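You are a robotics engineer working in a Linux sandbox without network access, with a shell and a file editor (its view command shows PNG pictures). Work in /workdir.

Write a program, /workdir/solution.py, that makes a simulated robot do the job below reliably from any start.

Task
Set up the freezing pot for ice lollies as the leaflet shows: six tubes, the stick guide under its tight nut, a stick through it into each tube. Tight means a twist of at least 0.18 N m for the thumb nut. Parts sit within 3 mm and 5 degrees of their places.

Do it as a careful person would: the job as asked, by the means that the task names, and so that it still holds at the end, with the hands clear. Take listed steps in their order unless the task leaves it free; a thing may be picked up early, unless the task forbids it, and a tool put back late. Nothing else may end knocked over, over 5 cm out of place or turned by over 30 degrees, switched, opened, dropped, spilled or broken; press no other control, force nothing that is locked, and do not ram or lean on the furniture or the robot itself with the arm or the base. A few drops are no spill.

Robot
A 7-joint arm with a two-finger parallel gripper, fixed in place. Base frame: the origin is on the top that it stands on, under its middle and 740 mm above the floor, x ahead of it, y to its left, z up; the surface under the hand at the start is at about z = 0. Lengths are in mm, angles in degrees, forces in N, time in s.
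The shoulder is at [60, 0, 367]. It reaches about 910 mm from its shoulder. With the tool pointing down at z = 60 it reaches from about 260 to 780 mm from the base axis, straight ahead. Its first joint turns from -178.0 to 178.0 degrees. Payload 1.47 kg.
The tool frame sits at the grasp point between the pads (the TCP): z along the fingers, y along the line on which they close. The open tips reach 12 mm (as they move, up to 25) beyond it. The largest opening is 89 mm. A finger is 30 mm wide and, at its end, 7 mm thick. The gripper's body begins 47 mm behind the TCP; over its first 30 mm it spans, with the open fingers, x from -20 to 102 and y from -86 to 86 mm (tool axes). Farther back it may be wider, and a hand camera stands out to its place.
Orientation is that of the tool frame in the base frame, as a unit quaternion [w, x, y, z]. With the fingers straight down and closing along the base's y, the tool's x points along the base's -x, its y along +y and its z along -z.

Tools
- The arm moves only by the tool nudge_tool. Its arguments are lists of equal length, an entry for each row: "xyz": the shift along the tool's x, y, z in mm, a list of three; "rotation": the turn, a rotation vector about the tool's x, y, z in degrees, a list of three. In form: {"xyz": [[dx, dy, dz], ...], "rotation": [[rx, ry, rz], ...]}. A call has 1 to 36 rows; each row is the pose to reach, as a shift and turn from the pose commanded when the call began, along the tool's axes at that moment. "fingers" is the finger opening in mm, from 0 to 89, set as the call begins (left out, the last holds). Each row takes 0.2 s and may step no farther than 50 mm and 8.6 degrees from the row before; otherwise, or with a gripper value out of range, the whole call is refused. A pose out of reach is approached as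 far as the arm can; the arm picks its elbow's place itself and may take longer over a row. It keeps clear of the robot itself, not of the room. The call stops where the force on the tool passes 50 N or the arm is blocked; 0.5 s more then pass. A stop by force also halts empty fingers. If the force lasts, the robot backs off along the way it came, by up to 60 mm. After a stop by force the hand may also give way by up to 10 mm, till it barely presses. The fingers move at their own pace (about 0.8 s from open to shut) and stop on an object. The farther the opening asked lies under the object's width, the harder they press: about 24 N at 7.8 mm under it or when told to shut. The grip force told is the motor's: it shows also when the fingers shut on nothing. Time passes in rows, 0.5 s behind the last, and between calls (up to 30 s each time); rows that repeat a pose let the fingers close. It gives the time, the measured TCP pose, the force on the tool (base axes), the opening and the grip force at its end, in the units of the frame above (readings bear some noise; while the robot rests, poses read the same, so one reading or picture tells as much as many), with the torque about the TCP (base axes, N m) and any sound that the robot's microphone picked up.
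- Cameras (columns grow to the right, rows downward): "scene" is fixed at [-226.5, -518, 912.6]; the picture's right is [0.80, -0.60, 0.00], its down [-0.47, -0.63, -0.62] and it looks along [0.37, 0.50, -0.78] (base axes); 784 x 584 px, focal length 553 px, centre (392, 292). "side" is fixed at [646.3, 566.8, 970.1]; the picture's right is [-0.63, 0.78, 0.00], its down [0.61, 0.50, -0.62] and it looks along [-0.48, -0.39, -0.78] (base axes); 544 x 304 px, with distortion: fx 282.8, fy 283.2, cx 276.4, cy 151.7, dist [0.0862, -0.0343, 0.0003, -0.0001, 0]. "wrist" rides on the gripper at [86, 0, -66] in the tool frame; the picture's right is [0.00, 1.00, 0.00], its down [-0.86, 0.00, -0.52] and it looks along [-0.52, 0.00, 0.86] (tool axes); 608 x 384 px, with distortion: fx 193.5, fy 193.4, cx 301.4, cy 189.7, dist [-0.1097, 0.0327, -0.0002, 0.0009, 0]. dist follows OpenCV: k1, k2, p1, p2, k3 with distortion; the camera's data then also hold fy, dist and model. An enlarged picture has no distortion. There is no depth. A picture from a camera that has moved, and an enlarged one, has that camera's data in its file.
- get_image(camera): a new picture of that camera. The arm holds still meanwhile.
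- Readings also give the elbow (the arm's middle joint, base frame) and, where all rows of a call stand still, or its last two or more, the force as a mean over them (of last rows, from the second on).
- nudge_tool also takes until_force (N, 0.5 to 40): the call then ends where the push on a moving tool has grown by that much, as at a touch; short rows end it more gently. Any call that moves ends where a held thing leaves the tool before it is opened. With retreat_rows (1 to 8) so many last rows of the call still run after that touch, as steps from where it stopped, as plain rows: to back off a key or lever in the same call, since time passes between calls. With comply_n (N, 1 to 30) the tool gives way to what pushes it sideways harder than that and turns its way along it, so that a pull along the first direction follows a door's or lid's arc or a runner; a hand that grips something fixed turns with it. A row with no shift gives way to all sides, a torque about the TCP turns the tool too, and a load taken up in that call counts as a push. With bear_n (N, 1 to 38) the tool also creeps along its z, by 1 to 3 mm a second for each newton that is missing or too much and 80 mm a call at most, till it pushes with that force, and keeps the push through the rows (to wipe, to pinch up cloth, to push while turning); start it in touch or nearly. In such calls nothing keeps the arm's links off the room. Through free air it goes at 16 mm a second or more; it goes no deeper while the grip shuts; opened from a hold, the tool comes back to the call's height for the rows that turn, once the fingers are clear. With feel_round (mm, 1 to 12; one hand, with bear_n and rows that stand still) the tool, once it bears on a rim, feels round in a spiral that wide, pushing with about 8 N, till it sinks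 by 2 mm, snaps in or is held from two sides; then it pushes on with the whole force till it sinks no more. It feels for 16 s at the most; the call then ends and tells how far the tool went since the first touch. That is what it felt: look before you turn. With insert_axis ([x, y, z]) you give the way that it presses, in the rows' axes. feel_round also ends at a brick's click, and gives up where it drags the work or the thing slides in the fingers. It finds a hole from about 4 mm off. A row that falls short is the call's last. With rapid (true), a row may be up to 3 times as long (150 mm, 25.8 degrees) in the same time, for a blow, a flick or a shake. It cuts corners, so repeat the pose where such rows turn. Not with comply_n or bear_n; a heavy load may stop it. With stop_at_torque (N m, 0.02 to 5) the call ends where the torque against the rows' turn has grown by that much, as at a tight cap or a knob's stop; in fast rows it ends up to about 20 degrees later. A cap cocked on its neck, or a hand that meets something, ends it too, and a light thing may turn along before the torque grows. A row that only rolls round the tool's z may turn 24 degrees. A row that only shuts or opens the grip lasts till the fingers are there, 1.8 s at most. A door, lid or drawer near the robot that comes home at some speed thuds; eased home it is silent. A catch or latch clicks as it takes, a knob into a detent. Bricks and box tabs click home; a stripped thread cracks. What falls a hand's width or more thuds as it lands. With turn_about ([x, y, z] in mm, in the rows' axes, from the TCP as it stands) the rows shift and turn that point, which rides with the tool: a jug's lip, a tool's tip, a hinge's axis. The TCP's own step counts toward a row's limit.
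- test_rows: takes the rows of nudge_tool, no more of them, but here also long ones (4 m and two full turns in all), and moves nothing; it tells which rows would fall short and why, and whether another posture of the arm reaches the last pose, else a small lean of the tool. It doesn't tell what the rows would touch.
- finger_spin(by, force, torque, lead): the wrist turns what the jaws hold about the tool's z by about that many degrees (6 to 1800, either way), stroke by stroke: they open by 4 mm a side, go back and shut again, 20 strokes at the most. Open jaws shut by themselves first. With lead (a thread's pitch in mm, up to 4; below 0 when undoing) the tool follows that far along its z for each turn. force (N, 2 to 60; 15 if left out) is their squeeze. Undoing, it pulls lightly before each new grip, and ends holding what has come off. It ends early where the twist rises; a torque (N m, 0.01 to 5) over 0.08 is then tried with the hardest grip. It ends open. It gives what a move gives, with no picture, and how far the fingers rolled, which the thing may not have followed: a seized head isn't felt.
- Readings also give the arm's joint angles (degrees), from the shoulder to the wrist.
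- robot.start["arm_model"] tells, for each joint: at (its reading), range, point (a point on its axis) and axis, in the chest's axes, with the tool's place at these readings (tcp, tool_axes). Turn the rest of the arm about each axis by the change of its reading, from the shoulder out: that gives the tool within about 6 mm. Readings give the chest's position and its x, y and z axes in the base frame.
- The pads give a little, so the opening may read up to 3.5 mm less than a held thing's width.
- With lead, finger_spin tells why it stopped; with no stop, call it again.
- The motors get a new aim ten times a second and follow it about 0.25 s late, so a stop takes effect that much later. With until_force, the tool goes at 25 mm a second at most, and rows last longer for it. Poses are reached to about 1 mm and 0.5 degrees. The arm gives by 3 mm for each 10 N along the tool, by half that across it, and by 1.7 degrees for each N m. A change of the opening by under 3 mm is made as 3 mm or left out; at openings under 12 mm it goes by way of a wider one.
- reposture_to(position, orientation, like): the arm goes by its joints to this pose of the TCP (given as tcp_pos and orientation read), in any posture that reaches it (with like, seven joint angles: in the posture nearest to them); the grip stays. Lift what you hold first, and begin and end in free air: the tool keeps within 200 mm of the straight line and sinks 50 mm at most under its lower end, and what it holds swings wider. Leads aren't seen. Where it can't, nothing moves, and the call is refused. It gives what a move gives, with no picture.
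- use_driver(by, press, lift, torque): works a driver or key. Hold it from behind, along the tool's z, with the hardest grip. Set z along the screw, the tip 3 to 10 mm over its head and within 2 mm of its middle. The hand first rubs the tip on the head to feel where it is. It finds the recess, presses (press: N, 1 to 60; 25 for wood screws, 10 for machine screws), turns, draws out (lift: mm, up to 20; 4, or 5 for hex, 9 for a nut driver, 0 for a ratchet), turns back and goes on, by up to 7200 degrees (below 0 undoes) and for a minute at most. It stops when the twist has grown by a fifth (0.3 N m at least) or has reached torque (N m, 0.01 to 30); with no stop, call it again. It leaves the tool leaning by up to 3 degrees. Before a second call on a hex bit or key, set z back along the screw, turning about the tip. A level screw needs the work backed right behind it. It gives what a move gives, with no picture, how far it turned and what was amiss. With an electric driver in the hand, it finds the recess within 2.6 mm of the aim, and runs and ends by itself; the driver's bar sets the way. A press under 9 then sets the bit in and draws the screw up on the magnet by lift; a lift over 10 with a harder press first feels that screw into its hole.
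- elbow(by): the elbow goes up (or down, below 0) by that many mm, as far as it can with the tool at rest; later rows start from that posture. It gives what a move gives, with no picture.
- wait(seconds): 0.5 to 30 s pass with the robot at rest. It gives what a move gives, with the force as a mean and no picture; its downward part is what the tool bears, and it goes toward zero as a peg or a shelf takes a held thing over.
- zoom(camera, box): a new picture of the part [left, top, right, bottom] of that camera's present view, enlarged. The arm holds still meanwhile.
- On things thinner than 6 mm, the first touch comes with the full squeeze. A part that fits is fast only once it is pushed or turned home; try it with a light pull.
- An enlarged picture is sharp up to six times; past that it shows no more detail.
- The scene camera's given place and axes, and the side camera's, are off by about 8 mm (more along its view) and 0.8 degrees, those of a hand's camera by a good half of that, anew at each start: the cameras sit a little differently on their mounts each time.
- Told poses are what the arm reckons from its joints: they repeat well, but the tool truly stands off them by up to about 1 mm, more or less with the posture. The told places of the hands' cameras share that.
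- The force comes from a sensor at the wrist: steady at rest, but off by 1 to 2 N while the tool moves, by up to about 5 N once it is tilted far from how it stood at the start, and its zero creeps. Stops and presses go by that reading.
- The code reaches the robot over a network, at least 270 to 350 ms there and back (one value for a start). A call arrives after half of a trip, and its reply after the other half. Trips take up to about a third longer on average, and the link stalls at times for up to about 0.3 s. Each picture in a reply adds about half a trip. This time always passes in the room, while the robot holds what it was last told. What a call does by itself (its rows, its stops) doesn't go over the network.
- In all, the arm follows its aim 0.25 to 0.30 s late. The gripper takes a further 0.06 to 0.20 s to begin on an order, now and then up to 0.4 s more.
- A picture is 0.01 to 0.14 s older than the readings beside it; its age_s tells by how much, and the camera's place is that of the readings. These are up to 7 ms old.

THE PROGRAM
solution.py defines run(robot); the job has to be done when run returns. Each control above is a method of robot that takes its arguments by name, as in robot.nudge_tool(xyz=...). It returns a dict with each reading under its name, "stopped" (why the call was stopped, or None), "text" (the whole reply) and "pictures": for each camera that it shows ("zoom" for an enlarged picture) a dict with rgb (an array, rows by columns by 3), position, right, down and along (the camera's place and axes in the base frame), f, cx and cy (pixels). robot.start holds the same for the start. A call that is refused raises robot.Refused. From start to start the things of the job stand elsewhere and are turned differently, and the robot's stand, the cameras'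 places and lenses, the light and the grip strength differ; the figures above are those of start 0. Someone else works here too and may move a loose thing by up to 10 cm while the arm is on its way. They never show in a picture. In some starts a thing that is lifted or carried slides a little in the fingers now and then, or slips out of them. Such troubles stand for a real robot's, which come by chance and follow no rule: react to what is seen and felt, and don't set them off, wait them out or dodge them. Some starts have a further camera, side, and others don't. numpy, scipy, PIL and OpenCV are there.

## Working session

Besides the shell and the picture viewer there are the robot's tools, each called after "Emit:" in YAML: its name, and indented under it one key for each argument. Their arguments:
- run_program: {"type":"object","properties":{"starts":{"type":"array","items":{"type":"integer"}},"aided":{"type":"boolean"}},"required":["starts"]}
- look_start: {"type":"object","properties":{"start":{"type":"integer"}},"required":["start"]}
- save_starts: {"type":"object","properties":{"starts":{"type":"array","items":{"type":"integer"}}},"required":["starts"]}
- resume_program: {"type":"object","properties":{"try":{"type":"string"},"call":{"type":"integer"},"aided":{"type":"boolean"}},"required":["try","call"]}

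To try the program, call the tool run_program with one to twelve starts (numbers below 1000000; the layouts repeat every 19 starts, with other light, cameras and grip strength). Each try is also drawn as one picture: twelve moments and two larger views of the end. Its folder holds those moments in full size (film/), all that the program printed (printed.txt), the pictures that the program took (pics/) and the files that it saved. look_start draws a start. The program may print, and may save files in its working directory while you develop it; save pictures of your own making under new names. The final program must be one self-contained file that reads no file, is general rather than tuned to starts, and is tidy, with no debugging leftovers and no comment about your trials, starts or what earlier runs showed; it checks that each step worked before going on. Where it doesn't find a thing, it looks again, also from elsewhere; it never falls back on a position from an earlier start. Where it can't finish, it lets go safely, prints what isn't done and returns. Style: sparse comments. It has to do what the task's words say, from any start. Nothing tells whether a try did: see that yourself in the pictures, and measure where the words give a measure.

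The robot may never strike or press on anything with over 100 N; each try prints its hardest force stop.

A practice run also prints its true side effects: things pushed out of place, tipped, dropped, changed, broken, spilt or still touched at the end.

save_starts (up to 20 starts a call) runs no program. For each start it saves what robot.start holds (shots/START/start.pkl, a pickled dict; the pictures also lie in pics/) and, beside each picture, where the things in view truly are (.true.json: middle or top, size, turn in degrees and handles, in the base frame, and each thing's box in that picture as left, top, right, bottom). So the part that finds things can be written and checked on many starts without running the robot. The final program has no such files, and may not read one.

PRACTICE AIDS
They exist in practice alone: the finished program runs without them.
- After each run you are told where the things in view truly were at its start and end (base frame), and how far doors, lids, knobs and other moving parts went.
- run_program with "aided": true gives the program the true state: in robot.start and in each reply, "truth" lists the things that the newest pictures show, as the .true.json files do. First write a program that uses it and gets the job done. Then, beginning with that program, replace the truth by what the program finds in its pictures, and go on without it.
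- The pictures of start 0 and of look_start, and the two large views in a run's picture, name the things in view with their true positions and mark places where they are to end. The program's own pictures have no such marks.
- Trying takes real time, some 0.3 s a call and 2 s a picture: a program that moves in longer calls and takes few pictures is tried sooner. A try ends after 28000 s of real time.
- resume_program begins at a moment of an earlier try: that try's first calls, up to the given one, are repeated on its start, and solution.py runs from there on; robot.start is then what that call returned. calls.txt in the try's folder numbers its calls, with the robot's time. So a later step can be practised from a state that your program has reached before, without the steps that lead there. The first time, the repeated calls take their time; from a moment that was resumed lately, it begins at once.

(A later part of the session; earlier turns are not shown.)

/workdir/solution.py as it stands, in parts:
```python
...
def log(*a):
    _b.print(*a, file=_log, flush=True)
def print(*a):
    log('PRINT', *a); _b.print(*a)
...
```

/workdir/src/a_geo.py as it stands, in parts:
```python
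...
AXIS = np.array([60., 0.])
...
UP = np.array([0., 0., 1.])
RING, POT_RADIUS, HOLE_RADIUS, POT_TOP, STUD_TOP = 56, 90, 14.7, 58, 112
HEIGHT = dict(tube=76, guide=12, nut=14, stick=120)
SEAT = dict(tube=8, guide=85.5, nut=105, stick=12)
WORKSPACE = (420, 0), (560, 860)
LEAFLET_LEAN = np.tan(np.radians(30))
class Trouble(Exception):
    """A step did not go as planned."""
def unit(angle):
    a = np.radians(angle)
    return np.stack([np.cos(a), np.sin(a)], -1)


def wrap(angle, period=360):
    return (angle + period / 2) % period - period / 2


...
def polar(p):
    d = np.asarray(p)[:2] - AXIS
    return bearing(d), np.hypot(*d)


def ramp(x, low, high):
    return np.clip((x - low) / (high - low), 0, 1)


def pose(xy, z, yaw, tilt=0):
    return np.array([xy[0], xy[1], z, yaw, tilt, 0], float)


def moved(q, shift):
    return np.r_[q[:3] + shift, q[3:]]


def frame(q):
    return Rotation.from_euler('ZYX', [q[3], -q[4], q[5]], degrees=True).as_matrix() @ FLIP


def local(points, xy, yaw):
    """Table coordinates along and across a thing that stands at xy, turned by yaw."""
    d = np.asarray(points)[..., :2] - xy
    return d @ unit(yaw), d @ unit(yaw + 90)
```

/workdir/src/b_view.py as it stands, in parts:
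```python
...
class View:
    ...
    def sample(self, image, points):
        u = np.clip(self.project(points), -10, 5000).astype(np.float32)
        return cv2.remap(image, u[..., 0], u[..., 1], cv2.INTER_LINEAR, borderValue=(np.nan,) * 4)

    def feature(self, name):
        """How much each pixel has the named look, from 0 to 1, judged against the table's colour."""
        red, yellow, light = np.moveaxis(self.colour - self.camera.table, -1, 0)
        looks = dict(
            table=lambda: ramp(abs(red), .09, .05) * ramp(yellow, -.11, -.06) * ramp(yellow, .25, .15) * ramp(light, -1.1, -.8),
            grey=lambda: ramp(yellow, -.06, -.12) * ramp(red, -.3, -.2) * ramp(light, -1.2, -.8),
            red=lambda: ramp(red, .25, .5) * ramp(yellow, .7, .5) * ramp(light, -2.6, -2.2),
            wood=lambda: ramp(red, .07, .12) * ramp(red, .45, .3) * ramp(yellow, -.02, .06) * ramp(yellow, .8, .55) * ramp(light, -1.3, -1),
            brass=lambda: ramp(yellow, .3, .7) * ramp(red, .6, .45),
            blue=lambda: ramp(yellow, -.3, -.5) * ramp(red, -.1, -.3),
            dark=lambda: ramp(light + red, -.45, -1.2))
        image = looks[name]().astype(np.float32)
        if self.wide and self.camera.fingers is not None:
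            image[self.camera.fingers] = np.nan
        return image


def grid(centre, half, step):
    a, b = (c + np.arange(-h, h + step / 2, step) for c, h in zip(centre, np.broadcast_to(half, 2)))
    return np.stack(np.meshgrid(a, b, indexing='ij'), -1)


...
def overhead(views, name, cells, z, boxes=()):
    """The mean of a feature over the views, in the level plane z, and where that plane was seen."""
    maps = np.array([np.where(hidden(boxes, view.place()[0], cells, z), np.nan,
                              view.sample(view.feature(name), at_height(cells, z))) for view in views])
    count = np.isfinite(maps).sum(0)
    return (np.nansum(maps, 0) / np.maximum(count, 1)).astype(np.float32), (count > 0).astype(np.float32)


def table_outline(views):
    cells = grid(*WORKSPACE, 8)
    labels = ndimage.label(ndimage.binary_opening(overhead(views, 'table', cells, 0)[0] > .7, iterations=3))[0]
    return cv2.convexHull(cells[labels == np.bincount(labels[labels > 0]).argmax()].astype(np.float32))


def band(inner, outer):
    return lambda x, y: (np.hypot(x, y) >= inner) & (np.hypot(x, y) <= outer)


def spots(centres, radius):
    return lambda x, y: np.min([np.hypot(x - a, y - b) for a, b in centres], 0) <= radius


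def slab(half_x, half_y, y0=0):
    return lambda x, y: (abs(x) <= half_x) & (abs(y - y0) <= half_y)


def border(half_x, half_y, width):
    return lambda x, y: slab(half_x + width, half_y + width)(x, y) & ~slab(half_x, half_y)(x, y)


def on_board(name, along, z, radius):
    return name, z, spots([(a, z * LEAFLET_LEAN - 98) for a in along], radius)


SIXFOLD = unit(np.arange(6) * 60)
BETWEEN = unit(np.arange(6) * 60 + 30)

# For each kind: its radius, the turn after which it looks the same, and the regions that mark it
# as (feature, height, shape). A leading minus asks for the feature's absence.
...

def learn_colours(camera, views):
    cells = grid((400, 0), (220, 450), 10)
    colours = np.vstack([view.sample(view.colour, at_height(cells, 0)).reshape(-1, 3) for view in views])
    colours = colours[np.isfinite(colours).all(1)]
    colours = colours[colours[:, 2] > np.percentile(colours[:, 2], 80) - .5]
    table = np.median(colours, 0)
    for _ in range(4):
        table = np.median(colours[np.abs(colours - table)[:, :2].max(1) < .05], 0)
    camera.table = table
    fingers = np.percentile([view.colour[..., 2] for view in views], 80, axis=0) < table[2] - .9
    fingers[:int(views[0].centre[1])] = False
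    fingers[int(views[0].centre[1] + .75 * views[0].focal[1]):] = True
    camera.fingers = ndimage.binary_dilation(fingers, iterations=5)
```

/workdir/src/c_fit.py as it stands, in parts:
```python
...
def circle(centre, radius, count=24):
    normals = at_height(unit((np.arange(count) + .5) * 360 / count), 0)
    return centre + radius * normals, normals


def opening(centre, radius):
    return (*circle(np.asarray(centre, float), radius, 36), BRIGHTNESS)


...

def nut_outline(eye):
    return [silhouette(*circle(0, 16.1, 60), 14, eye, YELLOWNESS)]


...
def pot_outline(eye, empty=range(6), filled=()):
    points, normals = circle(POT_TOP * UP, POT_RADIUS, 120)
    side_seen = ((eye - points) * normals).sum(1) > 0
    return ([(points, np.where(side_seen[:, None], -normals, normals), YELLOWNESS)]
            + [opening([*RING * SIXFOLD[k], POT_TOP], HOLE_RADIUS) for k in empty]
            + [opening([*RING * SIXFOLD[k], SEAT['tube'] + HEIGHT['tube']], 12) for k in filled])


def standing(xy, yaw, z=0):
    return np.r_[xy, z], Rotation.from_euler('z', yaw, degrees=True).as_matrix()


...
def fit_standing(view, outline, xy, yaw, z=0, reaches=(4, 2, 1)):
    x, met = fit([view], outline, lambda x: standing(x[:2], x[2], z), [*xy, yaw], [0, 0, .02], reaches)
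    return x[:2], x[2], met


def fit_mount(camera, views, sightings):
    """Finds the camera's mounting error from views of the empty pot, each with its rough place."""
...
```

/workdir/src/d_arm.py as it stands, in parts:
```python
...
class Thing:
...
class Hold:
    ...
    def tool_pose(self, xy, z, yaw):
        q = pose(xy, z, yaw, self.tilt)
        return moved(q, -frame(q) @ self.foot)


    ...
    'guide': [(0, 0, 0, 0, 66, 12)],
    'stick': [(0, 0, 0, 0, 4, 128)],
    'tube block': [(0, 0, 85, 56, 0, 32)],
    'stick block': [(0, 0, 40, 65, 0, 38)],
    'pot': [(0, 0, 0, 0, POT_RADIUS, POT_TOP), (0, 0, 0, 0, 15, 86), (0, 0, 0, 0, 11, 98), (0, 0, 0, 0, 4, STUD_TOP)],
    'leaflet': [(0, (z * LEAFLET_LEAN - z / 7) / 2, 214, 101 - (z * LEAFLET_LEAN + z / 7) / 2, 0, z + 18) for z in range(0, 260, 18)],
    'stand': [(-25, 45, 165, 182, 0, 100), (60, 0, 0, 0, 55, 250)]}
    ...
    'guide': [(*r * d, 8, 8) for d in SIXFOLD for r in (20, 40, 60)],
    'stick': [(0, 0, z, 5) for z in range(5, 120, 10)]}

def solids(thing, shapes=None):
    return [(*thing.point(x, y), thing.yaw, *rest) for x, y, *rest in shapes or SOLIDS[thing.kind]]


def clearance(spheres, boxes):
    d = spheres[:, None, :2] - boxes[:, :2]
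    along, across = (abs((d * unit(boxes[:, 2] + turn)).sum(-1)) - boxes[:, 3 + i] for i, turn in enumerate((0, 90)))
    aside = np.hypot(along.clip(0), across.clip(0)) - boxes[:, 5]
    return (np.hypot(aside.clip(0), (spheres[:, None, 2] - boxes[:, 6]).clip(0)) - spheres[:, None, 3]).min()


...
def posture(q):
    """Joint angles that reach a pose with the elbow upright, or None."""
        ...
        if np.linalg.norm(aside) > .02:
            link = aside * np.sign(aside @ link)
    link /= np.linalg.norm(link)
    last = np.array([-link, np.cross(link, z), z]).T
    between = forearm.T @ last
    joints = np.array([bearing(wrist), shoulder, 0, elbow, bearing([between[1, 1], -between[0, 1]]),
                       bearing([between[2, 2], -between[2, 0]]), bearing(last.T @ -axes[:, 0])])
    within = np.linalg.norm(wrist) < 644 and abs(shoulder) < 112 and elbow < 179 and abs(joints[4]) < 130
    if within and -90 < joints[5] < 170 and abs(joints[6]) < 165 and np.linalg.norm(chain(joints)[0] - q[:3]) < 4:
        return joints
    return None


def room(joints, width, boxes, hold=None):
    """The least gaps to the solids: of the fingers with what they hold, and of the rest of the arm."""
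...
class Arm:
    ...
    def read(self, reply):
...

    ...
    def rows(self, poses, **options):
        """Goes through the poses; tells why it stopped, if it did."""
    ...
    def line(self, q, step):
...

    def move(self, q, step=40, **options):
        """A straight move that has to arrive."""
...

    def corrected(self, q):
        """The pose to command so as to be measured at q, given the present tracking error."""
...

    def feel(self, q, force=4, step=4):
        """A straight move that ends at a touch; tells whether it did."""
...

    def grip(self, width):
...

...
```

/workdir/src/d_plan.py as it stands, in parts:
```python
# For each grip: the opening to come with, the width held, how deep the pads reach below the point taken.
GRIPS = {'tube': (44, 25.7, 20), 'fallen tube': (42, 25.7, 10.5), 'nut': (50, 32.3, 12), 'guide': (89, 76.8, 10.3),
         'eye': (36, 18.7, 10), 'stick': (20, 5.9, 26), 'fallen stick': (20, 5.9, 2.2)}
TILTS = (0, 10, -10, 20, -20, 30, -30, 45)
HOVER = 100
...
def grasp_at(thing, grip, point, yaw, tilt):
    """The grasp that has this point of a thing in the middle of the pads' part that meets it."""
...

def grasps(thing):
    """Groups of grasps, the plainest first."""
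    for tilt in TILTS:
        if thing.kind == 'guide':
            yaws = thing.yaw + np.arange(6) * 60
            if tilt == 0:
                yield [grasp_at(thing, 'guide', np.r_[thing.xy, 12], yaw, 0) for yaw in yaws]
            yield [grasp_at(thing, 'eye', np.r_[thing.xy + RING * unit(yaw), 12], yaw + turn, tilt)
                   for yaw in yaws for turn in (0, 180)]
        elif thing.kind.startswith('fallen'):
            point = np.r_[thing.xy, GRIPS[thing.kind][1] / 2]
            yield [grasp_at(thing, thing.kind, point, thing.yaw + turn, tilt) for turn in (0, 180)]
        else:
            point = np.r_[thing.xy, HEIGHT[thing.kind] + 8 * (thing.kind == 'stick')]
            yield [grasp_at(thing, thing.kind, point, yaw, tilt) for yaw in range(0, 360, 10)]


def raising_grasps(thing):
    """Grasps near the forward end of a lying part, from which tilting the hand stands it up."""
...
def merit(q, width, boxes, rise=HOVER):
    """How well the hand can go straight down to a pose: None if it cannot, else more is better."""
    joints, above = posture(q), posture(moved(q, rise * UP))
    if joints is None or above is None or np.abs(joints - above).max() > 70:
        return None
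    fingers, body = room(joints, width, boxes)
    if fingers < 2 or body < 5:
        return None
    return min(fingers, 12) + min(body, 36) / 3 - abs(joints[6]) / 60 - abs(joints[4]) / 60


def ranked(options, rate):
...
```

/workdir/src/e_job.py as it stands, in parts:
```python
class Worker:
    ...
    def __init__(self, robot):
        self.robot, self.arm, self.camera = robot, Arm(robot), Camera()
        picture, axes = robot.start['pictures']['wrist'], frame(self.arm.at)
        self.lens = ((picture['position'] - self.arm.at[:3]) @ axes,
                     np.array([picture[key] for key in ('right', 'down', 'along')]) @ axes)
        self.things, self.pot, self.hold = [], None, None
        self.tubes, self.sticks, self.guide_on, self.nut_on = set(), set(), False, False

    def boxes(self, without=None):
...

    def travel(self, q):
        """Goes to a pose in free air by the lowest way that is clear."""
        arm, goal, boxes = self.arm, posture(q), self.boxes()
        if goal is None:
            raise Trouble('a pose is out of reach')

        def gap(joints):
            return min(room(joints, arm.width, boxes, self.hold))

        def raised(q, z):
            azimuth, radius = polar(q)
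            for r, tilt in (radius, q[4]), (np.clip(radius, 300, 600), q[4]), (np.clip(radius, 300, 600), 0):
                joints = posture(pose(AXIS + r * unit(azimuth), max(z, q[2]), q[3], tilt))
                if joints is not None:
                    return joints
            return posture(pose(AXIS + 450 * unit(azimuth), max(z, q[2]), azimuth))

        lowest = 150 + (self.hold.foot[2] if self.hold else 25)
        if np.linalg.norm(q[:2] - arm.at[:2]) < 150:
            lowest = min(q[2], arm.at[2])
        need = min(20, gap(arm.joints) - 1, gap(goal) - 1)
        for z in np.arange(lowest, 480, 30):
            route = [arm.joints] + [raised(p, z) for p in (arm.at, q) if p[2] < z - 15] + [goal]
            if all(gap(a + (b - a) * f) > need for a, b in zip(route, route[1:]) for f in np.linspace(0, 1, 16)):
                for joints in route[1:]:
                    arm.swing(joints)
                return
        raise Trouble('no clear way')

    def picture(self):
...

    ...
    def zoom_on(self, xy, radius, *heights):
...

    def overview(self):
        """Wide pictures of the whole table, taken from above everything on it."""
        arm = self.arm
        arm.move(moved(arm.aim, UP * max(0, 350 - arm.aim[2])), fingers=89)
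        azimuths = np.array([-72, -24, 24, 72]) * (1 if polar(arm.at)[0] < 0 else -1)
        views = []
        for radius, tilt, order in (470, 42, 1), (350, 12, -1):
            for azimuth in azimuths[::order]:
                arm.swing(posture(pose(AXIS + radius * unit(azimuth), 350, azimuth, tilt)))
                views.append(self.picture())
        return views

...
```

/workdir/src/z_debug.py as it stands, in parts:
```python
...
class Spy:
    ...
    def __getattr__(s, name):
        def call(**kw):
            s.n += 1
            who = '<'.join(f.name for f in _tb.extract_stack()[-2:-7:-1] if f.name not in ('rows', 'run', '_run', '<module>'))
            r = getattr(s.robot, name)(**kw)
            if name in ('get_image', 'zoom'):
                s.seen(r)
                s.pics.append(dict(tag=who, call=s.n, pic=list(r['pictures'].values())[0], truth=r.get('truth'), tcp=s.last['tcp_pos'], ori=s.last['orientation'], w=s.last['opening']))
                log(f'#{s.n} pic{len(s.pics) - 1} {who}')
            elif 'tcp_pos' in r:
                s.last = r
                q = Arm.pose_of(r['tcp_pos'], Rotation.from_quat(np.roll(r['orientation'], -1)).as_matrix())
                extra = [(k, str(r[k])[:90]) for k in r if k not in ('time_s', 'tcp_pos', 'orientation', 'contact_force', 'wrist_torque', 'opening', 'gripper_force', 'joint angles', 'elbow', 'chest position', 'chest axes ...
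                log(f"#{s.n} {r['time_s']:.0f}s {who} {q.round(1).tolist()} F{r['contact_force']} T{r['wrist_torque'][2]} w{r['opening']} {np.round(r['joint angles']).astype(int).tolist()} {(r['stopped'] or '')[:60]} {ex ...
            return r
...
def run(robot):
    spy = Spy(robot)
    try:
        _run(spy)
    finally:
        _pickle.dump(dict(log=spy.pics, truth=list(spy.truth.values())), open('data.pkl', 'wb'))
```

View /tmp/a.png

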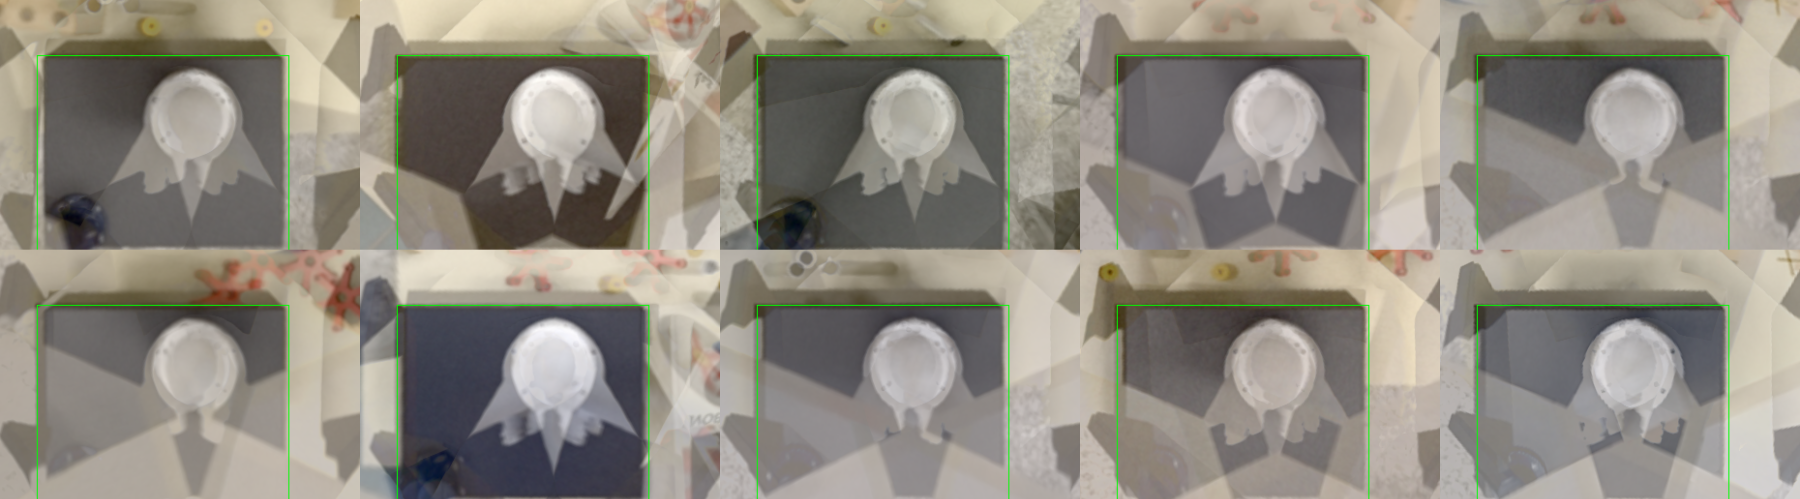

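```bash
cd /workdir && python - <<'EOF'
s=open('src/d_plan.py').read()
s=s.replace("""            point = np.r_[thing.xy, GRIPS[thing.kind][1] / 2]
            yield [grasp_at(thing, thing.kind, point, thing.yaw + turn, tilt) for turn in (0, 180)]
""","""            for skews in (0,), (-10, 10, -20, 20):
                yield [skewed_grasp(thing, along, skew, turn, tilt)
                       for along in (0, -20, 20) for skew in skews for turn in (0, 180)]
""")
s=s.replace("def grasps(thing):",'''def skewed_grasp(thing, along, skew, turn, tilt):
    """A grasp of a lying part, which swings into line with the pads as they close."""
    point, heading = thing.point(along, 0), thing.yaw + skew
    aligned = Thing(thing.kind, point - along * unit(heading), heading)
    return grasp_at(aligned, thing.kind, np.r_[point, GRIPS[thing.kind][1] / 2], heading + turn, tilt)


def grasps(thing):''')
s=s.replace("'fallen tube': (42,","'fallen tube': (48,").replace("'fallen stick': (20,","'fallen stick': (28,")
s=s.replace("""    return min(fingers, 12) + min(body, 36) / 3 - abs(joints[6]) / 60 - abs(joints[4]) / 60
""","""    return min(fingers, 12) + min(body, 36) / 3 - (abs(joints[4]) + abs(joints[6])) / 60 - ramp(above[3], 170, 179)
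""")
open('src/d_plan.py','w').write(s)

s=open('src/d_arm.py').read()
s=s.replace("abs(joints[6]) < 165","abs(joints[6]) < 160")
s=s.replace("""    'stick': [(0, 0, 0, 0, 4, 128)],
""","""    'stick': [(0, 0, 0, 0, 4, 128)],
    'fallen stick': [(0, 0, 60, 3, 0, 6)],
""").replace("""for z in range(5, 120, 10)]}""","""for z in range(5, 120, 10)],
    'fallen stick': [(x, 0, 3, 4) for x in range(-55, 60, 10)]}""")
s=s.replace("/ 2, 214, 101 - (z * LEAFLET_LEAN + z / 7) / 2, 0, z + 18)","/ 2, 210, 97 - (z * LEAFLET_LEAN + z / 7) / 2, 8, z + 18)")
open('src/d_arm.py','w').write(s)

s=open('src/b_view.py').read()
a=s.index("# For each kind: its radius"); b=s.index("def learn_colours")
s=s[:a]+'''POT_FACE = [('grey', 58, band(76, 86)), ('-grey', 58, band(95, 104))]
GUIDE_FACE = [('red', 12, spots(np.r_[30 * SIXFOLD, 42 * SIXFOLD], 5)), ('-red', 12, spots(48 * BETWEEN, 10))]

# For each kind: its radius, the turn after which it looks the same, the search step, the least score, and
# the regions that mark it as (feature, height, shape). A leading minus asks for the feature's absence.
TEMPLATES = {
    'pot': (105, 60, 4, .25, POT_FACE + [('grey', 58, spots(62 * BETWEEN, 8)), ('dark', 58, spots(RING * SIXFOLD, 11))]),
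    'filled pot': (105, 60, 4, .25, POT_FACE + [('dark', 84, spots(RING * SIXFOLD, 9))]),
    'covered pot': (105, 60, 4, .25, POT_FACE + [(name, z + SEAT['guide'], shape) for name, z, shape in GUIDE_FACE]),
    'leaflet': (220, 360, 10, .001, [
        on_board('red', [51], 190, 24), on_board('red', [-27], 79, 24), on_board('red', [126], 58, 24),
        on_board('-red', [-150, -40, 140], 225, 24), on_board('-red', [-90, 50], 68, 20), on_board('blue', [8], 38, 22),
        ('table', 0, slab(205, 10, -120))]),
    'tube block': (120, 180, 6, .5, [('wood', 32, border(76, 47, 7)), ('wood', 32, slab(80, 6)), ('-wood', 32, border(90, 61, 10))]),
    'stick block': (95, 180, 6, .45, [('wood', 38, slab(38, 63)), ('-wood', 38, border(45, 70, 10))]),
    'guide': (70, 60, 4, .3, GUIDE_FACE + [('red', 12, band(13, 19))]),
    'nut': (30, 0, 3, .3, [('brass', 14, band(6, 14)), ('-brass', 14, band(21, 29)), ('-wood', 14, band(24, 30))]),
    'tube': (22, 0, 3, .65, [('dark', 76, band(0, 8)), ('-dark', 76, band(14, 20))]),
    'fallen tube': (60, 180, 4, .4, [('-table', 20, slab(33, 5)), ('grey', 22, slab(33, 4)), ('table', 8, border(44, 19, 9))]),
    'fallen stick': (75, 180, 2, .3, [('-table', 4, slab(55, 1.5)), ('table', 2, border(64, 8, 5))]),
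}


def match(kind, views, centre, half, step=None, boxes=()):
    """Where in an area the kind's template fits: (score, place, turn), the best first."""
    radius, period, usual_step, least, regions = TEMPLATES[kind]
    step = step or usual_step
    pad = int(radius / step) + 1
    cells = grid(centre, np.asarray(half) + pad * step, step)
    offsets = grid((0, 0), pad * step, step)
    planes = {(name.lstrip('-'), z) for name, z, _ in regions}
    maps = {(name, z): overhead(views, name, cells, z, boxes) for name, z in planes}
    best, turn = np.zeros((2,) + cells.shape[:2])
    count = max(1, int(np.radians(period) * radius / (2.5 * step)))
    for yaw in np.arange(count) * period / count:
        score = 1
        for name, z, shape in regions:
            value, seen = maps[name.lstrip('-'), z]
            kernel = shape(*local(offsets, 0, yaw)).astype(np.float32)
            kernel /= kernel.sum()
            value = seen - value if name[0] == '-' else value
            score = score * cv2.filter2D(value, -1, kernel).clip(0) / cv2.filter2D(seen, -1, kernel).clip(.6)
        turn[score > best] = yaw
        best = np.maximum(best, score)
    cells, best, turn = (a[pad:-pad, pad:-pad] for a in (cells, best, turn))
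    found = []
    while best.max() > least:
        i = np.unravel_index(best.argmax(), best.shape)
        found.append((best[i], cells[i], turn[i]))
        best[np.linalg.norm(cells - cells[i], axis=-1) < radius] = 0
    return found


'''+s[b:]
open('src/b_view.py','w').write(s)

s=open('src/e_job.py').read()
s=s[:s.index("    def overview(self):")]
s=s.replace("self.things, self.pot, self.hold = [], None, None","self.things, self.pot, self.hold, self.table, self.calibrated = [], None, None, None, False")
s=s.replace("def travel(self, q):","def travel(self, q, lowest=None):")
s=s.replace("""        lowest = 150 + (self.hold.foot[2] if self.hold else 25)
        if np.linalg.norm(q[:2] - arm.at[:2]) < 150:
            lowest = min(q[2], arm.at[2])
""","""        if lowest is None:
            near = np.linalg.norm(q[:2] - arm.at[:2]) < 150
            lowest = min(q[2], arm.at[2]) if near else 150 + (self.hold.foot[2] if self.hold else 25)
""")
s+='''    def all_of(self, *kinds):
        return [thing for thing in self.things if thing.kind in kinds]

    def overview(self, turn):
        """Wide pictures of the whole table, taken from above everything on it."""
        self.arm.grip(89)
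        azimuths = (np.array([-72, -24, 24, 72]) + turn) * (1 if polar(self.arm.at)[0] < 0 else -1)
        views = []
        for radius, tilt, order in (470, 42, 1), (350, 12, -1):
            for azimuth in azimuths[::order]:
                self.travel(pose(AXIS + radius * unit(azimuth), SURVEY_Z, azimuth, tilt), SURVEY_Z)
                views.append(self.picture())
        return views

    def note(self, kind, views, count=1):
        """Adds up to so many things of a kind to those known; tells how many were not found."""
        for _, xy, yaw in match(kind, views, *WORKSPACE, boxes=self.boxes()) if count else ():
            on_table = kind == 'leaflet' or cv2.pointPolygonTest(self.table, tuple(xy), True) > 12
            if count and on_table and clearance(np.array([[*xy, 0, 0]]), self.boxes()) > 4:
                self.things.append(Thing(kind, xy, yaw))
                count -= 1
        return count

    def find_pot(self, views, centre, half, step=None):
        """Takes the pot's rough place from the views; tells whether it was seen."""
        boxes = [box for leaflet in self.all_of('leaflet') for box in solids(leaflet)]
        kinds = ['pot'] + ['filled pot'] * self.calibrated + ['covered pot'] * (len(self.tubes) == 6)
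        found = [(*hit, kind) for kind in kinds for hit in match(kind, views, centre, half, step, boxes)]
        if found:
            _, xy, yaw, kind = max(found, key=lambda hit: hit[0])
            before = self.pot.yaw if self.pot else 0
            self.pot, self.guide_on = Thing('pot', xy, before + wrap(yaw - before, 60)), kind == 'covered pot'
        return bool(found)

    def survey(self):
        """Finds everything on the table, looking again from elsewhere while something is missing."""
        for turn in 0, 22:
            views = self.overview(turn)
            learn_colours(self.camera, views)
            self.table, self.things, self.pot = table_outline(views), [], None
            if self.note('leaflet', views) and not turn or not self.find_pot(views, *WORKSPACE):
                continue
            if not self.calibrated:
                self.calibrate()
            for leaflet in self.things:
                for _, leaflet.xy, leaflet.yaw in match('leaflet', views, leaflet.xy, 25, 5):
                    break
            self.look_at_pot()
            self.note('tube block', views)
            missing = self.note('stick block', views)
            missing += self.note('guide', views, not self.guide_on) + self.note('nut', views, not self.nut_on)
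            missing += self.note('fallen tube', views, self.note('tube', views, 6 - len(self.tubes)))
            self.note('fallen stick', views, self.sticks_astray)
            for block in self.all_of('stick block'):
                self.things += [Thing('stick', block.point(*slot)) for slot in SLOTS]
            if not missing:
                return
        if not self.pot:
            raise Trouble('the pot was not found')

    def calibrate(self):
        """Finds how the camera really sits on the hand from several views of the empty pot."""
        views, sightings, azimuth = [], [], polar(self.pot.xy)[0]
        for turn, z, back in (-110, 310, 100), (-70, 190, 50), (0, 310, 40), (70, 190, 90), (110, 310, 30):
            xy = self.pot.xy - back * unit(azimuth + turn)
            for q in pose(xy, z, azimuth + turn), pose(xy, 310, azimuth + turn):
                joints = posture(q)
                if joints is not None and min(room(joints, 89, self.boxes())) > 20:
                    self.travel(q)
                    view = self.zoom_on(self.pot.xy, POT_RADIUS + 20, POT_TOP)
                    for _, *rough in match('pot', [view], self.pot.xy, 24, 2)[:1]:
                        views.append(view)
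                        sightings.append(fit_standing(view, pot_outline, *rough)[:2])
                    break
        if len(views) < 3:
            raise Trouble('the pot was not seen from enough sides')
        self.pot.xy, self.pot.yaw, met = fit_mount(self.camera, views, sightings)
        log('mount', self.camera.mount, met)
        if met < .88:
            self.camera.mount = np.zeros(6)
            raise Trouble('the views of the pot do not agree')
        self.calibrated = True

    def pot_views(self, yaws):
        """Poses with the camera over the pot and what is held above it."""
        for share, yaw in product((1, .5, 0), yaws):
            q = self.hold.tool_pose(self.pot.xy, 150, yaw) if self.hold else pose(self.pot.xy, 200, yaw)
            camera = q[:2] + (frame(q) @ self.lens[0])[:2]
            q[:2] += share * (self.pot.xy + 20 * unit(yaw) - camera)
            joints = posture(q)
            if joints is not None and min(room(joints, self.arm.width, self.boxes(), self.hold)) > 8:
                yield q

    def look_at_pot(self, yaw=None):
        """Measures where the pot stands and what is in it; gives the view."""
        for _ in range(3):
            yaws = ([] if yaw is None else [yaw]) + [polar(self.pot.xy)[0] + turn for turn in (0, 60, -60, 120, -120)]
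            q = next(self.pot_views(yaws), None)
            if q is None:
                break
            self.travel(q)
            view = self.zoom_on(self.pot.xy, POT_RADIUS + 18, POT_TOP, 84)
            if self.find_pot([view], self.pot.xy, 12, 2) and self.read_pot(view):
                return view
            if not self.find_pot([self.picture()], self.pot.xy, 130):
                break
        raise Trouble('the pot cannot be made out')

    def read_pot(self, view):
        pot = self.pot
        if self.guide_on:
            pot.xy, pot.yaw, met = fit_standing(view, guide_outline, pot.xy, pot.yaw, SEAT['guide'])
            holes = pot.xy + RING * unit(pot.yaw + np.arange(6) * 60)
            self.nut_on = share(view, 'brass', circle(np.r_[pot.xy, 114], 11)[0]) > .4
            self.sticks = {k for k in range(6) if share(view, 'cane', circle(np.r_[holes[k], 131], 1.2)[0]) > .5}
            log('covered', pot, round(met, 2), self.nut_on, self.sticks)
            return met > .5
        pot.xy, pot.yaw, _ = fit_standing(view, lambda eye: pot_outline(eye, ()), pot.xy, pot.yaw)
        holes = pot.xy + RING * unit(pot.yaw + np.arange(6) * 60)
        leads = [fit_standing(view, tube_outline, xy, 0, SEAT['tube'])[2] - fit_standing(view, hole_outline, xy, 0)[2] for xy in holes]
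        filled, empty = ([k for k in range(6) if sign * leads[k] > .15] for sign in (1, -1))
        pot.xy, pot.yaw, met = fit_standing(view, lambda eye: pot_outline(eye, empty, filled), pot.xy, pot.yaw)
        log('pot', pot, round(met, 2), np.round(leads, 2))
        if met > .6:
            self.tubes = (self.tubes | set(filled)) - set(empty)
        return met > .6

    def look_at(self, thing):
        """Measures a loose thing from close by."""
        seen = self.all_of('stick block')[0] if thing.kind == 'stick' else thing
        outline, radius, height = CLOSE_LOOKS[seen.kind]
        view = self.zoom_on(seen.xy, radius + 22, 0, height)
        found = match(seen.kind, [view], seen.xy, 16, 1 if radius < 70 else 2)
        if not found:
            raise Trouble(f'the {seen.kind} is no longer there')
        score, xy, yaw = found[0]
        met = 1
        if outline:
            xy, yaw, met = fit_standing(view, outline, xy, yaw)
        log('close', seen, '->', xy, round(yaw, 1), round(score, 2), round(met, 2))
        if met < .4:
            raise Trouble(f'the {seen.kind} cannot be made out')
        period = TEMPLATES[seen.kind][1]
        seen.xy, seen.yaw = xy, seen.yaw + (wrap(yaw - seen.yaw, period) if period else 0)
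        if thing.kind == 'stick':
            self.read_block(view, seen)

    def read_block(self, view, block):
        for stick in self.all_of('stick'):
            stick.xy = min((block.point(*slot) for slot in SLOTS), key=lambda xy: np.linalg.norm(xy - stick.xy))
            dark = share(view, 'dark', circle(np.r_[stick.xy, 38], 1.2)[0])
            log('slot', stick.xy, round(dark, 2))
'''
open('src/e_job.py','w').write(s)

s=open('src/c_fit.py').read()
s=s.replace("def nut_outline(eye):","""def hole_outline(eye):
    return [opening(POT_TOP * UP, HOLE_RADIUS)]


def nut_outline(eye):""")
s=s.replace("def standing(",'''# For each kind: its outline, radius and height.
CLOSE_LOOKS = {'tube': (tube_outline, 14, 76), 'nut': (nut_outline, 17, 14), 'guide': (guide_outline, 66, 12),
               'stick block': (block_outline, 77, 38), 'fallen tube': (None, 42, 26), 'fallen stick': (None, 62, 6)}


def share(view, name, points):
    """The mean of a feature at these points, with those out of view left out."""
    values = view.sample(view.feature(name), points[None])
    return np.nansum(values) / max(np.isfinite(values).sum(), 1)


def standing(''')
open('src/c_fit.py','w').write(s)
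s=open('src/b_view.py').read()
s=s.replace("            brass=lambda","            cane=lambda: ramp(yellow, -.08, 0) * ramp(red, .5, .35) * ramp(light, -1.4, -1),\n            brass=lambda")
open('src/b_view.py','w').write(s)
s=open('src/a_geo.py').read()
s=s.replace("WORKSPACE =","SLOTS = list(product((-22, 22), (-45, 0, 45)))\nSURVEY_Z = 350\nWORKSPACE =")
open('src/a_geo.py','w').write(s)
s=open('src/e_job.py').read()
s=s.replace("self.guide_on, self.nut_on = set(), set(), False, False","self.guide_on, self.nut_on = set(), set(), False, False\n        self.sticks_astray = 0")
open('src/e_job.py','w').write(s)
EOF
cat > src/f_steps.py <<'EOF'


class Job(Worker):
    """Handles the parts, step by step."""

    def plan(self, thing, options):
        boxes = self.boxes(without=thing)

        def rate(grasp):
            score = merit(grasp.pose, GRIPS[grasp.grip][0], boxes)
            return None if score is None else score - abs(wrap(grasp.pose[3] - self.arm.at[3])) / 90

        for group in options(thing):
            for grasp in ranked(group, rate):
                return grasp
        raise Trouble(f'the hand cannot get at the {thing.kind}')

    def pick(self, thing, options=grasps):
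        arm = self.arm
        grasp = self.plan(thing, options)
        for _ in range(3):
            self.travel(moved(grasp.pose, HOVER * UP))
            arm.grip(GRIPS[grasp.grip][0])
            self.look_at(thing)
            grasp = self.plan(thing, options)
            change = moved(grasp.pose, HOVER * UP) - arm.at
            if np.linalg.norm(change[:3]) < 20 and abs(wrap(change[3:])).max() < 12:
                break
        else:
            raise Trouble(f'the {thing.kind} does not keep still')
        wide, width, depth = GRIPS[grasp.grip]
        arm.move(moved(grasp.pose, HOVER * UP), fingers=wide)
        above = moved(grasp.pose, (depth + 22) * UP)
        arm.move(above, 20)
        arm.feel(arm.corrected(above) - above + grasp.pose, 6, 5)
        if arm.at[2] > grasp.pose[2] + 3:
            raise Trouble(f'the fingers met something on the way to the {thing.kind}')
        arm.grip(0)
        if abs(arm.width - width) > 2.5:
            arm.grip(wide)
            raise Trouble(f'the fingers missed the {thing.kind}')
        self.things.remove(thing)
        self.hold = grasp.hold
        arm.move(moved(arm.aim, HOVER * UP), 15)
        return grasp

    def let_go(self, rise=HOVER):
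        arm = self.arm
        arm.grip(min(89, arm.width + 13))
        self.hold = None
        arm.move(moved(arm.aim, rise * UP), 20)

    def best_yaw(self, xy, z, yaws):
        """The tool's yaw that leaves most room for setting what is held down at this place, or None."""
        boxes, width = self.boxes(), min(89, self.arm.width + 13)

        def rate(yaw):
            score = merit(self.hold.tool_pose(xy, z, yaw), width, boxes)
            return None if score is None else score - abs(wrap(yaw - self.arm.at[3])) / 180

        return next(iter(ranked(yaws, rate)), None)

    def free_spots(self, radius):
        """Clear places on the table that the hand reaches well, the roomiest first."""
        boxes = self.boxes()
        places = [AXIS + r * unit(azimuth) for r in range(300, 560, 30) for azimuth in range(-100, 101, 4)]

        def rate(xy):
            free = min(clearance(np.array([[*xy, 0, radius]]), boxes), cv2.pointPolygonTest(self.table, tuple(xy), True) - radius)
            return None if free < 20 else min(free, 110) - np.linalg.norm(xy - self.arm.at[:2]) / 30

        return ranked(places, rate)

    def put_down(self, suits=lambda thing: True):
        """Sets what is held on a clear place, a lying part in line with the arm; gives it as a thing."""
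        hold, arm = self.hold, self.arm
        for xy in self.free_spots(CLOSE_LOOKS[hold.kind][1])[:60]:
            azimuth = polar(xy)[0]
            yaw = self.best_yaw(xy, 0, [azimuth] if hold.kind.startswith('fallen') else azimuth + np.arange(-120, 121, 30))
            if yaw is not None and suits(Thing(hold.kind, xy, yaw + hold.turn)):
                break
        else:
            raise Trouble(f'there is no room to put the {hold.kind} down')
        self.travel(hold.tool_pose(xy, HOVER, yaw))
        arm.move(hold.tool_pose(xy, 20, yaw), 20)
        arm.feel(hold.tool_pose(xy, -4, yaw), 3, 2)
        self.things.append(Thing(hold.kind, xy, yaw + hold.turn))
        self.let_go()
        return self.things[-1]

    def open_end(self, tube):
        """The heading of a lying tube's open end, which is the darker one when looked into."""
        light = {}
        for heading in tube.yaw, tube.yaw + 180:
            end = np.r_[tube.point(38 * np.cos(np.radians(heading - tube.yaw)), 0), 13]
            for turn in 0, 45, -45, 90, -90:
                q = pose(end[:2] + 120 * unit(heading) - 86 * unit(heading + turn), 130, heading + turn)
                joints = posture(q)
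                if joints is not None and min(room(joints, self.arm.width, self.boxes())) > 15:
                    self.travel(q)
                    view = self.zoom_on(tube.xy, 55, 0, 26)
                    disc = end + grid((0, 0), 5, 1) @ np.array([[*unit(heading + 90), 0], UP])
                    light[heading] = np.mean(view.sample(view.colour, disc)[..., 2]) - self.camera.table[2]
                    break
        log('ends', light)
        if len(light) < 2 or not np.ptp(list(light.values())) > .2:
            raise Trouble('the open end of a lying tube cannot be made out')
        return min(light, key=light.get)

    def raise_up(self, thing):
        """Takes a lying tube or stick so that it hangs upright from the fingers."""
        def can_be_raised(laid):
            boxes = self.boxes()
            return all(any(merit(grasp.pose, GRIPS[laid.kind][0], boxes) is not None
                           for grasp, in raising_grasps(Thing(laid.kind, laid.xy, laid.yaw + turn))) for turn in (0, 180))

        self.pick(thing)
        thing = self.put_down(can_be_raised)
        self.look_at(thing)
        thing.yaw = self.open_end(thing) if thing.kind == 'fallen tube' else polar(thing.xy)[0] + 180
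        self.pick(thing, raising_grasps)

    def take(self, kind):
        """Gets a part into the fingers in a way that lets it be fitted, by way of the table if need be."""
        for _ in range(4):
            if self.hold:
                return
            upright, lying = self.all_of(kind), self.all_of('fallen ' + kind)
            if upright:
                grasp = self.pick(max(upright, key=lambda t: min(clearance(np.array([[*t.xy, 60, 0]]), self.boxes(t)), 60)
                                      - np.linalg.norm(t.xy - self.pot.xy) / 50))
                if grasp.grip == 'eye' or (kind == 'nut' and grasp.hold.tilt) or (kind == 'tube' and grasp.hold.tilt < -10):
                    self.put_down()
            elif lying:
                self.raise_up(lying[0])
                if kind == 'tube':
                    self.put_down()
            else:
                break
        if not self.hold:
            raise Trouble(f'no {kind} was found')

    def look_at_held(self):
        if self.hold.kind != 'guide':
            q = self.arm.at
            foot = q[:3] + frame(q) @ self.hold.foot
            self.zoom_on(foot[:2], 25, foot[2] - 10, foot[2] + HEIGHT[self.hold.kind] + 5)

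    def insert(self, holes, entry, turns):
        """Lowers what is held into one of the pot's holes, or on its post for None; gives which."""
        arm, hold, seat = self.arm, self.hold, SEAT[self.hold.kind]

        def place(hole):
            return self.pot.xy if hole is None else self.pot.point(*RING * SIXFOLD[hole])

        for offset in 0, 1.5, -1.5, 3, -3:
            yaw = None
            for _ in range(3):
                for hole in holes():
                    chosen = self.best_yaw(place(hole), seat, turns())
                    if chosen is not None:
                        break
                else:
                    raise Trouble(f'the {hold.kind} cannot be brought to its place')
                if yaw is not None and abs(wrap(chosen - yaw)) < 15:
                    break
                yaw = chosen
                self.look_at_pot(yaw)
            self.look_at_held()
            yaw, xy = chosen, place(hole) + offset * unit(chosen)
            self.travel(hold.tool_pose(xy, max(150, entry + 25), yaw))
            above = hold.tool_pose(xy, entry + 20, yaw)
            arm.move(above, 20)
            error = arm.corrected(above) - above
            arm.feel(hold.tool_pose(xy, seat - 5, yaw) + error, 3.5, 1.5 if entry - seat < 30 else 4)
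            depth = (arm.at[:3] + frame(arm.at) @ hold.foot)[2]
            log('insert', hold.kind, hole, offset, xy, round(depth, 1))
            if depth < seat + min(20, (entry - seat) / 2):
                return hole
            arm.move(moved(arm.aim, (150 - depth) * UP), 20)
        raise Trouble(f'the {hold.kind} does not go into its place')

    def any_turn(self):
        return polar(self.pot.xy)[0] + np.arange(-140, 141, 20)

    def fit_tube(self):
        self.take('tube')
        hole = self.insert(lambda: set(range(6)) - self.tubes, 84, self.any_turn)
        self.let_go()
        self.look_at_pot(self.arm.at[3])
        if hole not in self.tubes:
            raise Trouble('a tube is not in its hole')

    def fit_guide(self):
        self.take('guide')
        self.insert(lambda: [None], STUD_TOP, lambda: self.pot.yaw - self.hold.turn + np.arange(6) * 60)
        self.let_go()
        self.look_at_pot(self.arm.at[3])
        if not self.guide_on:
            raise Trouble('the guide is not on the post')

    def fit_stick(self):
        self.take('stick')
        self.sticks_astray += 1
        hole = self.insert(lambda: set(range(6)) - self.sticks, 112, self.any_turn)
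        self.let_go(60)
        self.look_at_pot(self.arm.at[3])
        if hole not in self.sticks:
            raise Trouble('a stick is not in its tube')
        self.sticks_astray -= 1

    def turn(self, angle, step, **options):
        """Turns the hand clockwise, going down with the thread; tells whether the torque stopped it."""
        arm, count = self.arm, int(np.ceil(abs(angle) / step))
        change = np.array([0, 0, -PITCH * max(angle, 0) / 360, -angle, 0, 0])
        poses = [arm.aim + change * (i + 1) / count for i in range(count)]
        for q in poses:
            q[2] = max(q[2], NUT_HOME_TCP)
        stopped = arm.rows(poses, **options)
        if stopped and 'torque' not in stopped:
            raise Trouble(stopped)
        return bool(stopped)

    def twist(self):
        return self.arm.reply['wrist_torque'][2]

    def screw_down(self):
        """Turns the nut stroke by stroke until it is tight."""
        arm, boxes = self.arm, self.boxes()
        azimuth = polar(self.pot.xy)[0]
        free = [turn for turn in range(140, -141, -20)
                if merit(pose(self.pot.xy, NUT_HOME_TCP, azimuth + turn), 45, boxes[len(boxes) * 0:][:-1], 40) is not None]
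        runs = np.split(free, np.flatnonzero(np.diff(free) != -20) + 1)
        span = max(runs, key=len)
        if len(span) < 2:
            raise Trouble('there is no room to turn the nut')
        first, stroke = azimuth + span[0], min(span[0] - span[-1], 200)
        z, turned = arm.at[2], 0
        while turned < 3400:
            self.hold = None
            arm.grip(44)
            self.travel(pose(self.pot.xy, z + 40, first)) if not turned else None
            if not turned:
                arm.move(pose(self.pot.xy, z, first), 10)
            else:
                self.turn(wrap(arm.aim[3] - first - 20 + 180) - 160 if False else -((first - arm.aim[3]) % 360), 20)
            zero = self.twist()
            arm.grip(0)
            if abs(arm.width - GRIPS['nut'][1]) > 2.5:
                raise Trouble('the fingers missed the nut')
            stopped = self.turn(stroke, 8, stop_at_torque=.12)
            turned += max(20, (first - arm.at[3]) % 360)
            if stopped:
                peak = 0
                for _ in range(10):
                    self.turn(1.5, 1.5)
                    peak = max(peak, self.twist() - zero)
                    if peak > TIGHT:
                        log('tight', peak, turned)
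                        self.tight = True
                        arm.grip(44)
                        arm.move(moved(arm.aim, HOVER * UP), 20)
                        return
        raise Trouble('the nut does not tighten')

    def fit_nut(self):
        self.take('nut')
        self.insert(lambda: [None], STUD_TOP, self.any_turn)
        self.nut_on = True
        self.screw_down()
        self.look_at_pot()

    def next_step(self):
        if len(self.tubes) < 6:
            return self.fit_tube
        if not self.guide_on:
            return self.fit_guide
        if not self.tight:
            return self.fit_nut
        return self.fit_stick if len(self.sticks) < 6 else None

    def back_off(self):
        arm = self.arm
        if 'left the tool' in (arm.reply['stopped'] or '') or arm.width < 3:
            self.hold = None
        if not self.hold:
            arm.grip(min(89, arm.width + 13))
        arm.rows(arm.line(moved(arm.aim, np.clip(230 - arm.aim[2], 0, HOVER) * UP), 20))
        if self.hold and self.hold.kind != 'stick':
            self.put_down()

    def work(self):
        self.tight = False
        self.arm.move(moved(self.arm.aim, UP * max(0, SURVEY_Z - self.arm.aim[2])))
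        troubles, known = 0, False
        while troubles < 4:
            try:
                if not known:
                    if troubles:
                        self.back_off()
                    self.survey()
                    known = True
                step = self.next_step()
                if not step:
                    return
                step()
            except (Trouble, self.robot.Refused) as trouble:
                print('Trouble:', trouble)
                troubles, known = troubles + 1, False


def run(robot):
    Job(robot).work()
EOF
python - <<'EOF'
s=open('/workdir/src/a_geo.py').read()
s=s.replace("SLOTS =","PITCH, TIGHT, NUT_HOME_TCP = 1.25, .27, 124.5\nSLOTS =")
open('/workdir/src/a_geo.py','w').write(s)
EOF
cat > build.sh <<'EOF'
#!/bin/bash
cd /workdir; if [ "$1" = final ]; then cat src/[a-y]_*.py | grep -v '^ *log(' > solution.py; else cat src/*.py > solution.py; fi; python -m pyflakes solution.py 2>/dev/null; python -m py_compile solution.py; wc -l solution.py
EOF
chmod +x build.sh; ./build.sh; python t7.py 2>&1 | sed -n '1p;3p;14p;17p'
```

```text
1259 solution.py
0 17 tube r199 t10 y-139 f21 b46 [40,-5,0,175,-20,19,160] | nut r123 t-30 y-17 f9 b31 [-18,17,0,168,14,25,-2]
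2 16 fallen tube r126 t-20 y10 f12 b20 [28,14,0,172,-9,14,3] | stick r717 t10 y-5 f16 b47 [-35,56,0,68,-1,46,6] | stick r761 t20 y5 f16 b46 [-35,59,0,66,3,35,-7] | stick r712 t10 y2 f16 b47 [-32,55,0,71,0,45,-2] | stick r756 t20 y1 f16 b46 [-31,58,0,68,1,34,-2] | stick r754 t10 y-2 f17 b48 [-28,68,0,46,0,56,3] | nut r131 t-20 y-8 f13 b20 [-20,14,0,174,16,13,-6]
13 16 stick r184 t10 y-141 f15 b47 [-35,-26,0,179,-10,36,154] | stick r219 t10 y97 f16 b55 [-52,-21,0,177,21,28,-121] | stick r216 t10 y100 f16 b46 [-35,-22,0,177,20,29,-123]
16 17 tube r727 t10 y4 f38 b87 [16,63,0,63,1,44,-5] | stick r172 t20 y-119 f14 b44 [-67,-23,0,177,-22,43,151] | stick r188 t10 y145 f16 b46 [-99,-25,0,178,9,36,-156] | stick r215 t10 y-102 f15 b46 [-73,-22,0,177,-20,29,124]
```

```bash
cd /workdir && python - <<'EOF'
s=open('src/f_steps.py').read()
a=s.index("    def turn(self, angle"); b=s.index("    def back_off")
s=s[:a]+'''    def fit_nut(self):
        self.take('nut')
        self.insert(lambda: [None], STUD_TOP, self.any_turn)
        self.let_go(70)
        self.look_at_pot(self.arm.at[3])
        if not self.nut_on:
            raise Trouble('the nut is not on the stud')

    def turn(self, angle, step, **options):
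        """Turns the hand clockwise, going down with the thread; tells whether the torque stopped it."""
        arm, count = self.arm, int(abs(angle) / step) + 1
        change = np.array([0, 0, -PITCH * max(angle, 0) / 360, -angle, 0, 0])
        stopped = arm.rows([arm.aim + change * (i + 1) / count for i in range(count)], **options)
        if stopped and 'torque' not in stopped:
            raise Trouble(stopped)
        return bool(stopped)

    def turning_range(self):
        """The yaw at which a stroke on the nut begins, and how far it may go."""
        boxes, azimuth = self.boxes(), polar(self.pot.xy)[0]
        for stroke, middle in product((160, 100, 40), (0, 20, -20, 40, -40, 60, -60, 90, -90, 120, -120)):
            yaws = azimuth + middle + np.arange(stroke / 2, -stroke / 2 - 21, -20)
            if all(merit(pose(self.pot.xy, NUT_GRIP_Z, yaw), 46, boxes, 50) is not None for yaw in yaws):
                return yaws[0], stroke
        raise Trouble('there is no room to turn the nut')

    def tighten_nut(self):
        arm = self.arm
        first, stroke = self.turning_range()
        self.travel(pose(self.pot.xy, NUT_GRIP_Z + 50, first))
        arm.grip(46)
        if arm.feel(pose(self.pot.xy, NUT_GRIP_Z, first), 6, 5):
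            raise Trouble('the fingers met something on the way to the nut')
        best = 0
        for _ in range(3400 // stroke):
            zero = arm.reply['wrist_torque'][2]
            arm.grip(0)
            if abs(arm.width - GRIPS['nut'][1]) > 2.5:
                raise Trouble('the fingers missed the nut')
            if self.turn(stroke, 8, stop_at_torque=.12):
                for _ in range(12):
                    self.turn(1.4, 1.5)
                    best = max(best, arm.reply['wrist_torque'][2] - zero)
                    if best > TIGHT:
                        break
            arm.grip(46)
            if best > TIGHT:
                break
            arm.move(pose(self.pot.xy, NUT_GRIP_Z, arm.aim[3]))
            self.turn(-((first - arm.aim[3]) % 360), 20)
        log('tight', best)
        arm.move(moved(arm.aim, 70 * UP), 20)
        self.look_at_pot(arm.at[3])
        self.tight = best > TIGHT
        if not self.tight:
            raise Trouble('the nut does not tighten')

    def next_step(self):
        steps = [(len(self.tubes) == 6, self.fit_tube), (self.guide_on, self.fit_guide), (self.nut_on, self.fit_nut),
                 (self.tight, self.tighten_nut), (len(self.sticks) == 6, self.fit_stick)]
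        return next((step for done, step in steps if not done), None)

'''+s[b:]
open('src/f_steps.py','w').write(s)
s=open('src/a_geo.py').read()
s=s.replace("NUT_HOME_TCP = 1.25, .27, 124.5","NUT_GRIP_Z = 1.25, .27, 127")
open('src/a_geo.py','w').write(s)
s=open('src/e_job.py').read()
s=s.replace("""            log('slot', stick.xy, round(dark, 2))
""","""            log('slot', stick.xy, round(dark, 2))
""")
open('src/e_job.py','w').write(s)
s=open('src/z_debug.py').read()
s=s.replace("""                log(f'#{s.n} pic{len(s.pics) - 1} {who}')""","""                near = [(t['name'][-5:], [int(c) for c in t['centre']], int(t['yaw']), int(t['tilt'])) for t in r.get('truth', []) if np.hypot(*(np.array(t['centre'][:2]) - s.last['tcp_pos'][:2])) < (90 if 'look_at<' in who + '<' else 30) or (t['name'] == 'freezing pot' and 'pot' in who)]
                log(f'#{s.n} pic{len(s.pics) - 1} {who} {near if name == "zoom" else ""}'.replace(', ', ','))""")
s=s.replace("    finally:\n","    except Exception:\n        print(_tb.format_exc()[-900:])\n    finally:\n")
open('src/z_debug.py','w').write(s)
EOF
./build.sh; wc -l src/*.py
```

```text
1254 solution.py
   71 src/a_geo.py
  188 src/b_view.py
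  146 src/c_fit.py
  204 src/d_arm.py
   77 src/d_plan.py
  222 src/e_job.py
  305 src/f_steps.py
   41 src/z_debug.py
 1254 total
```

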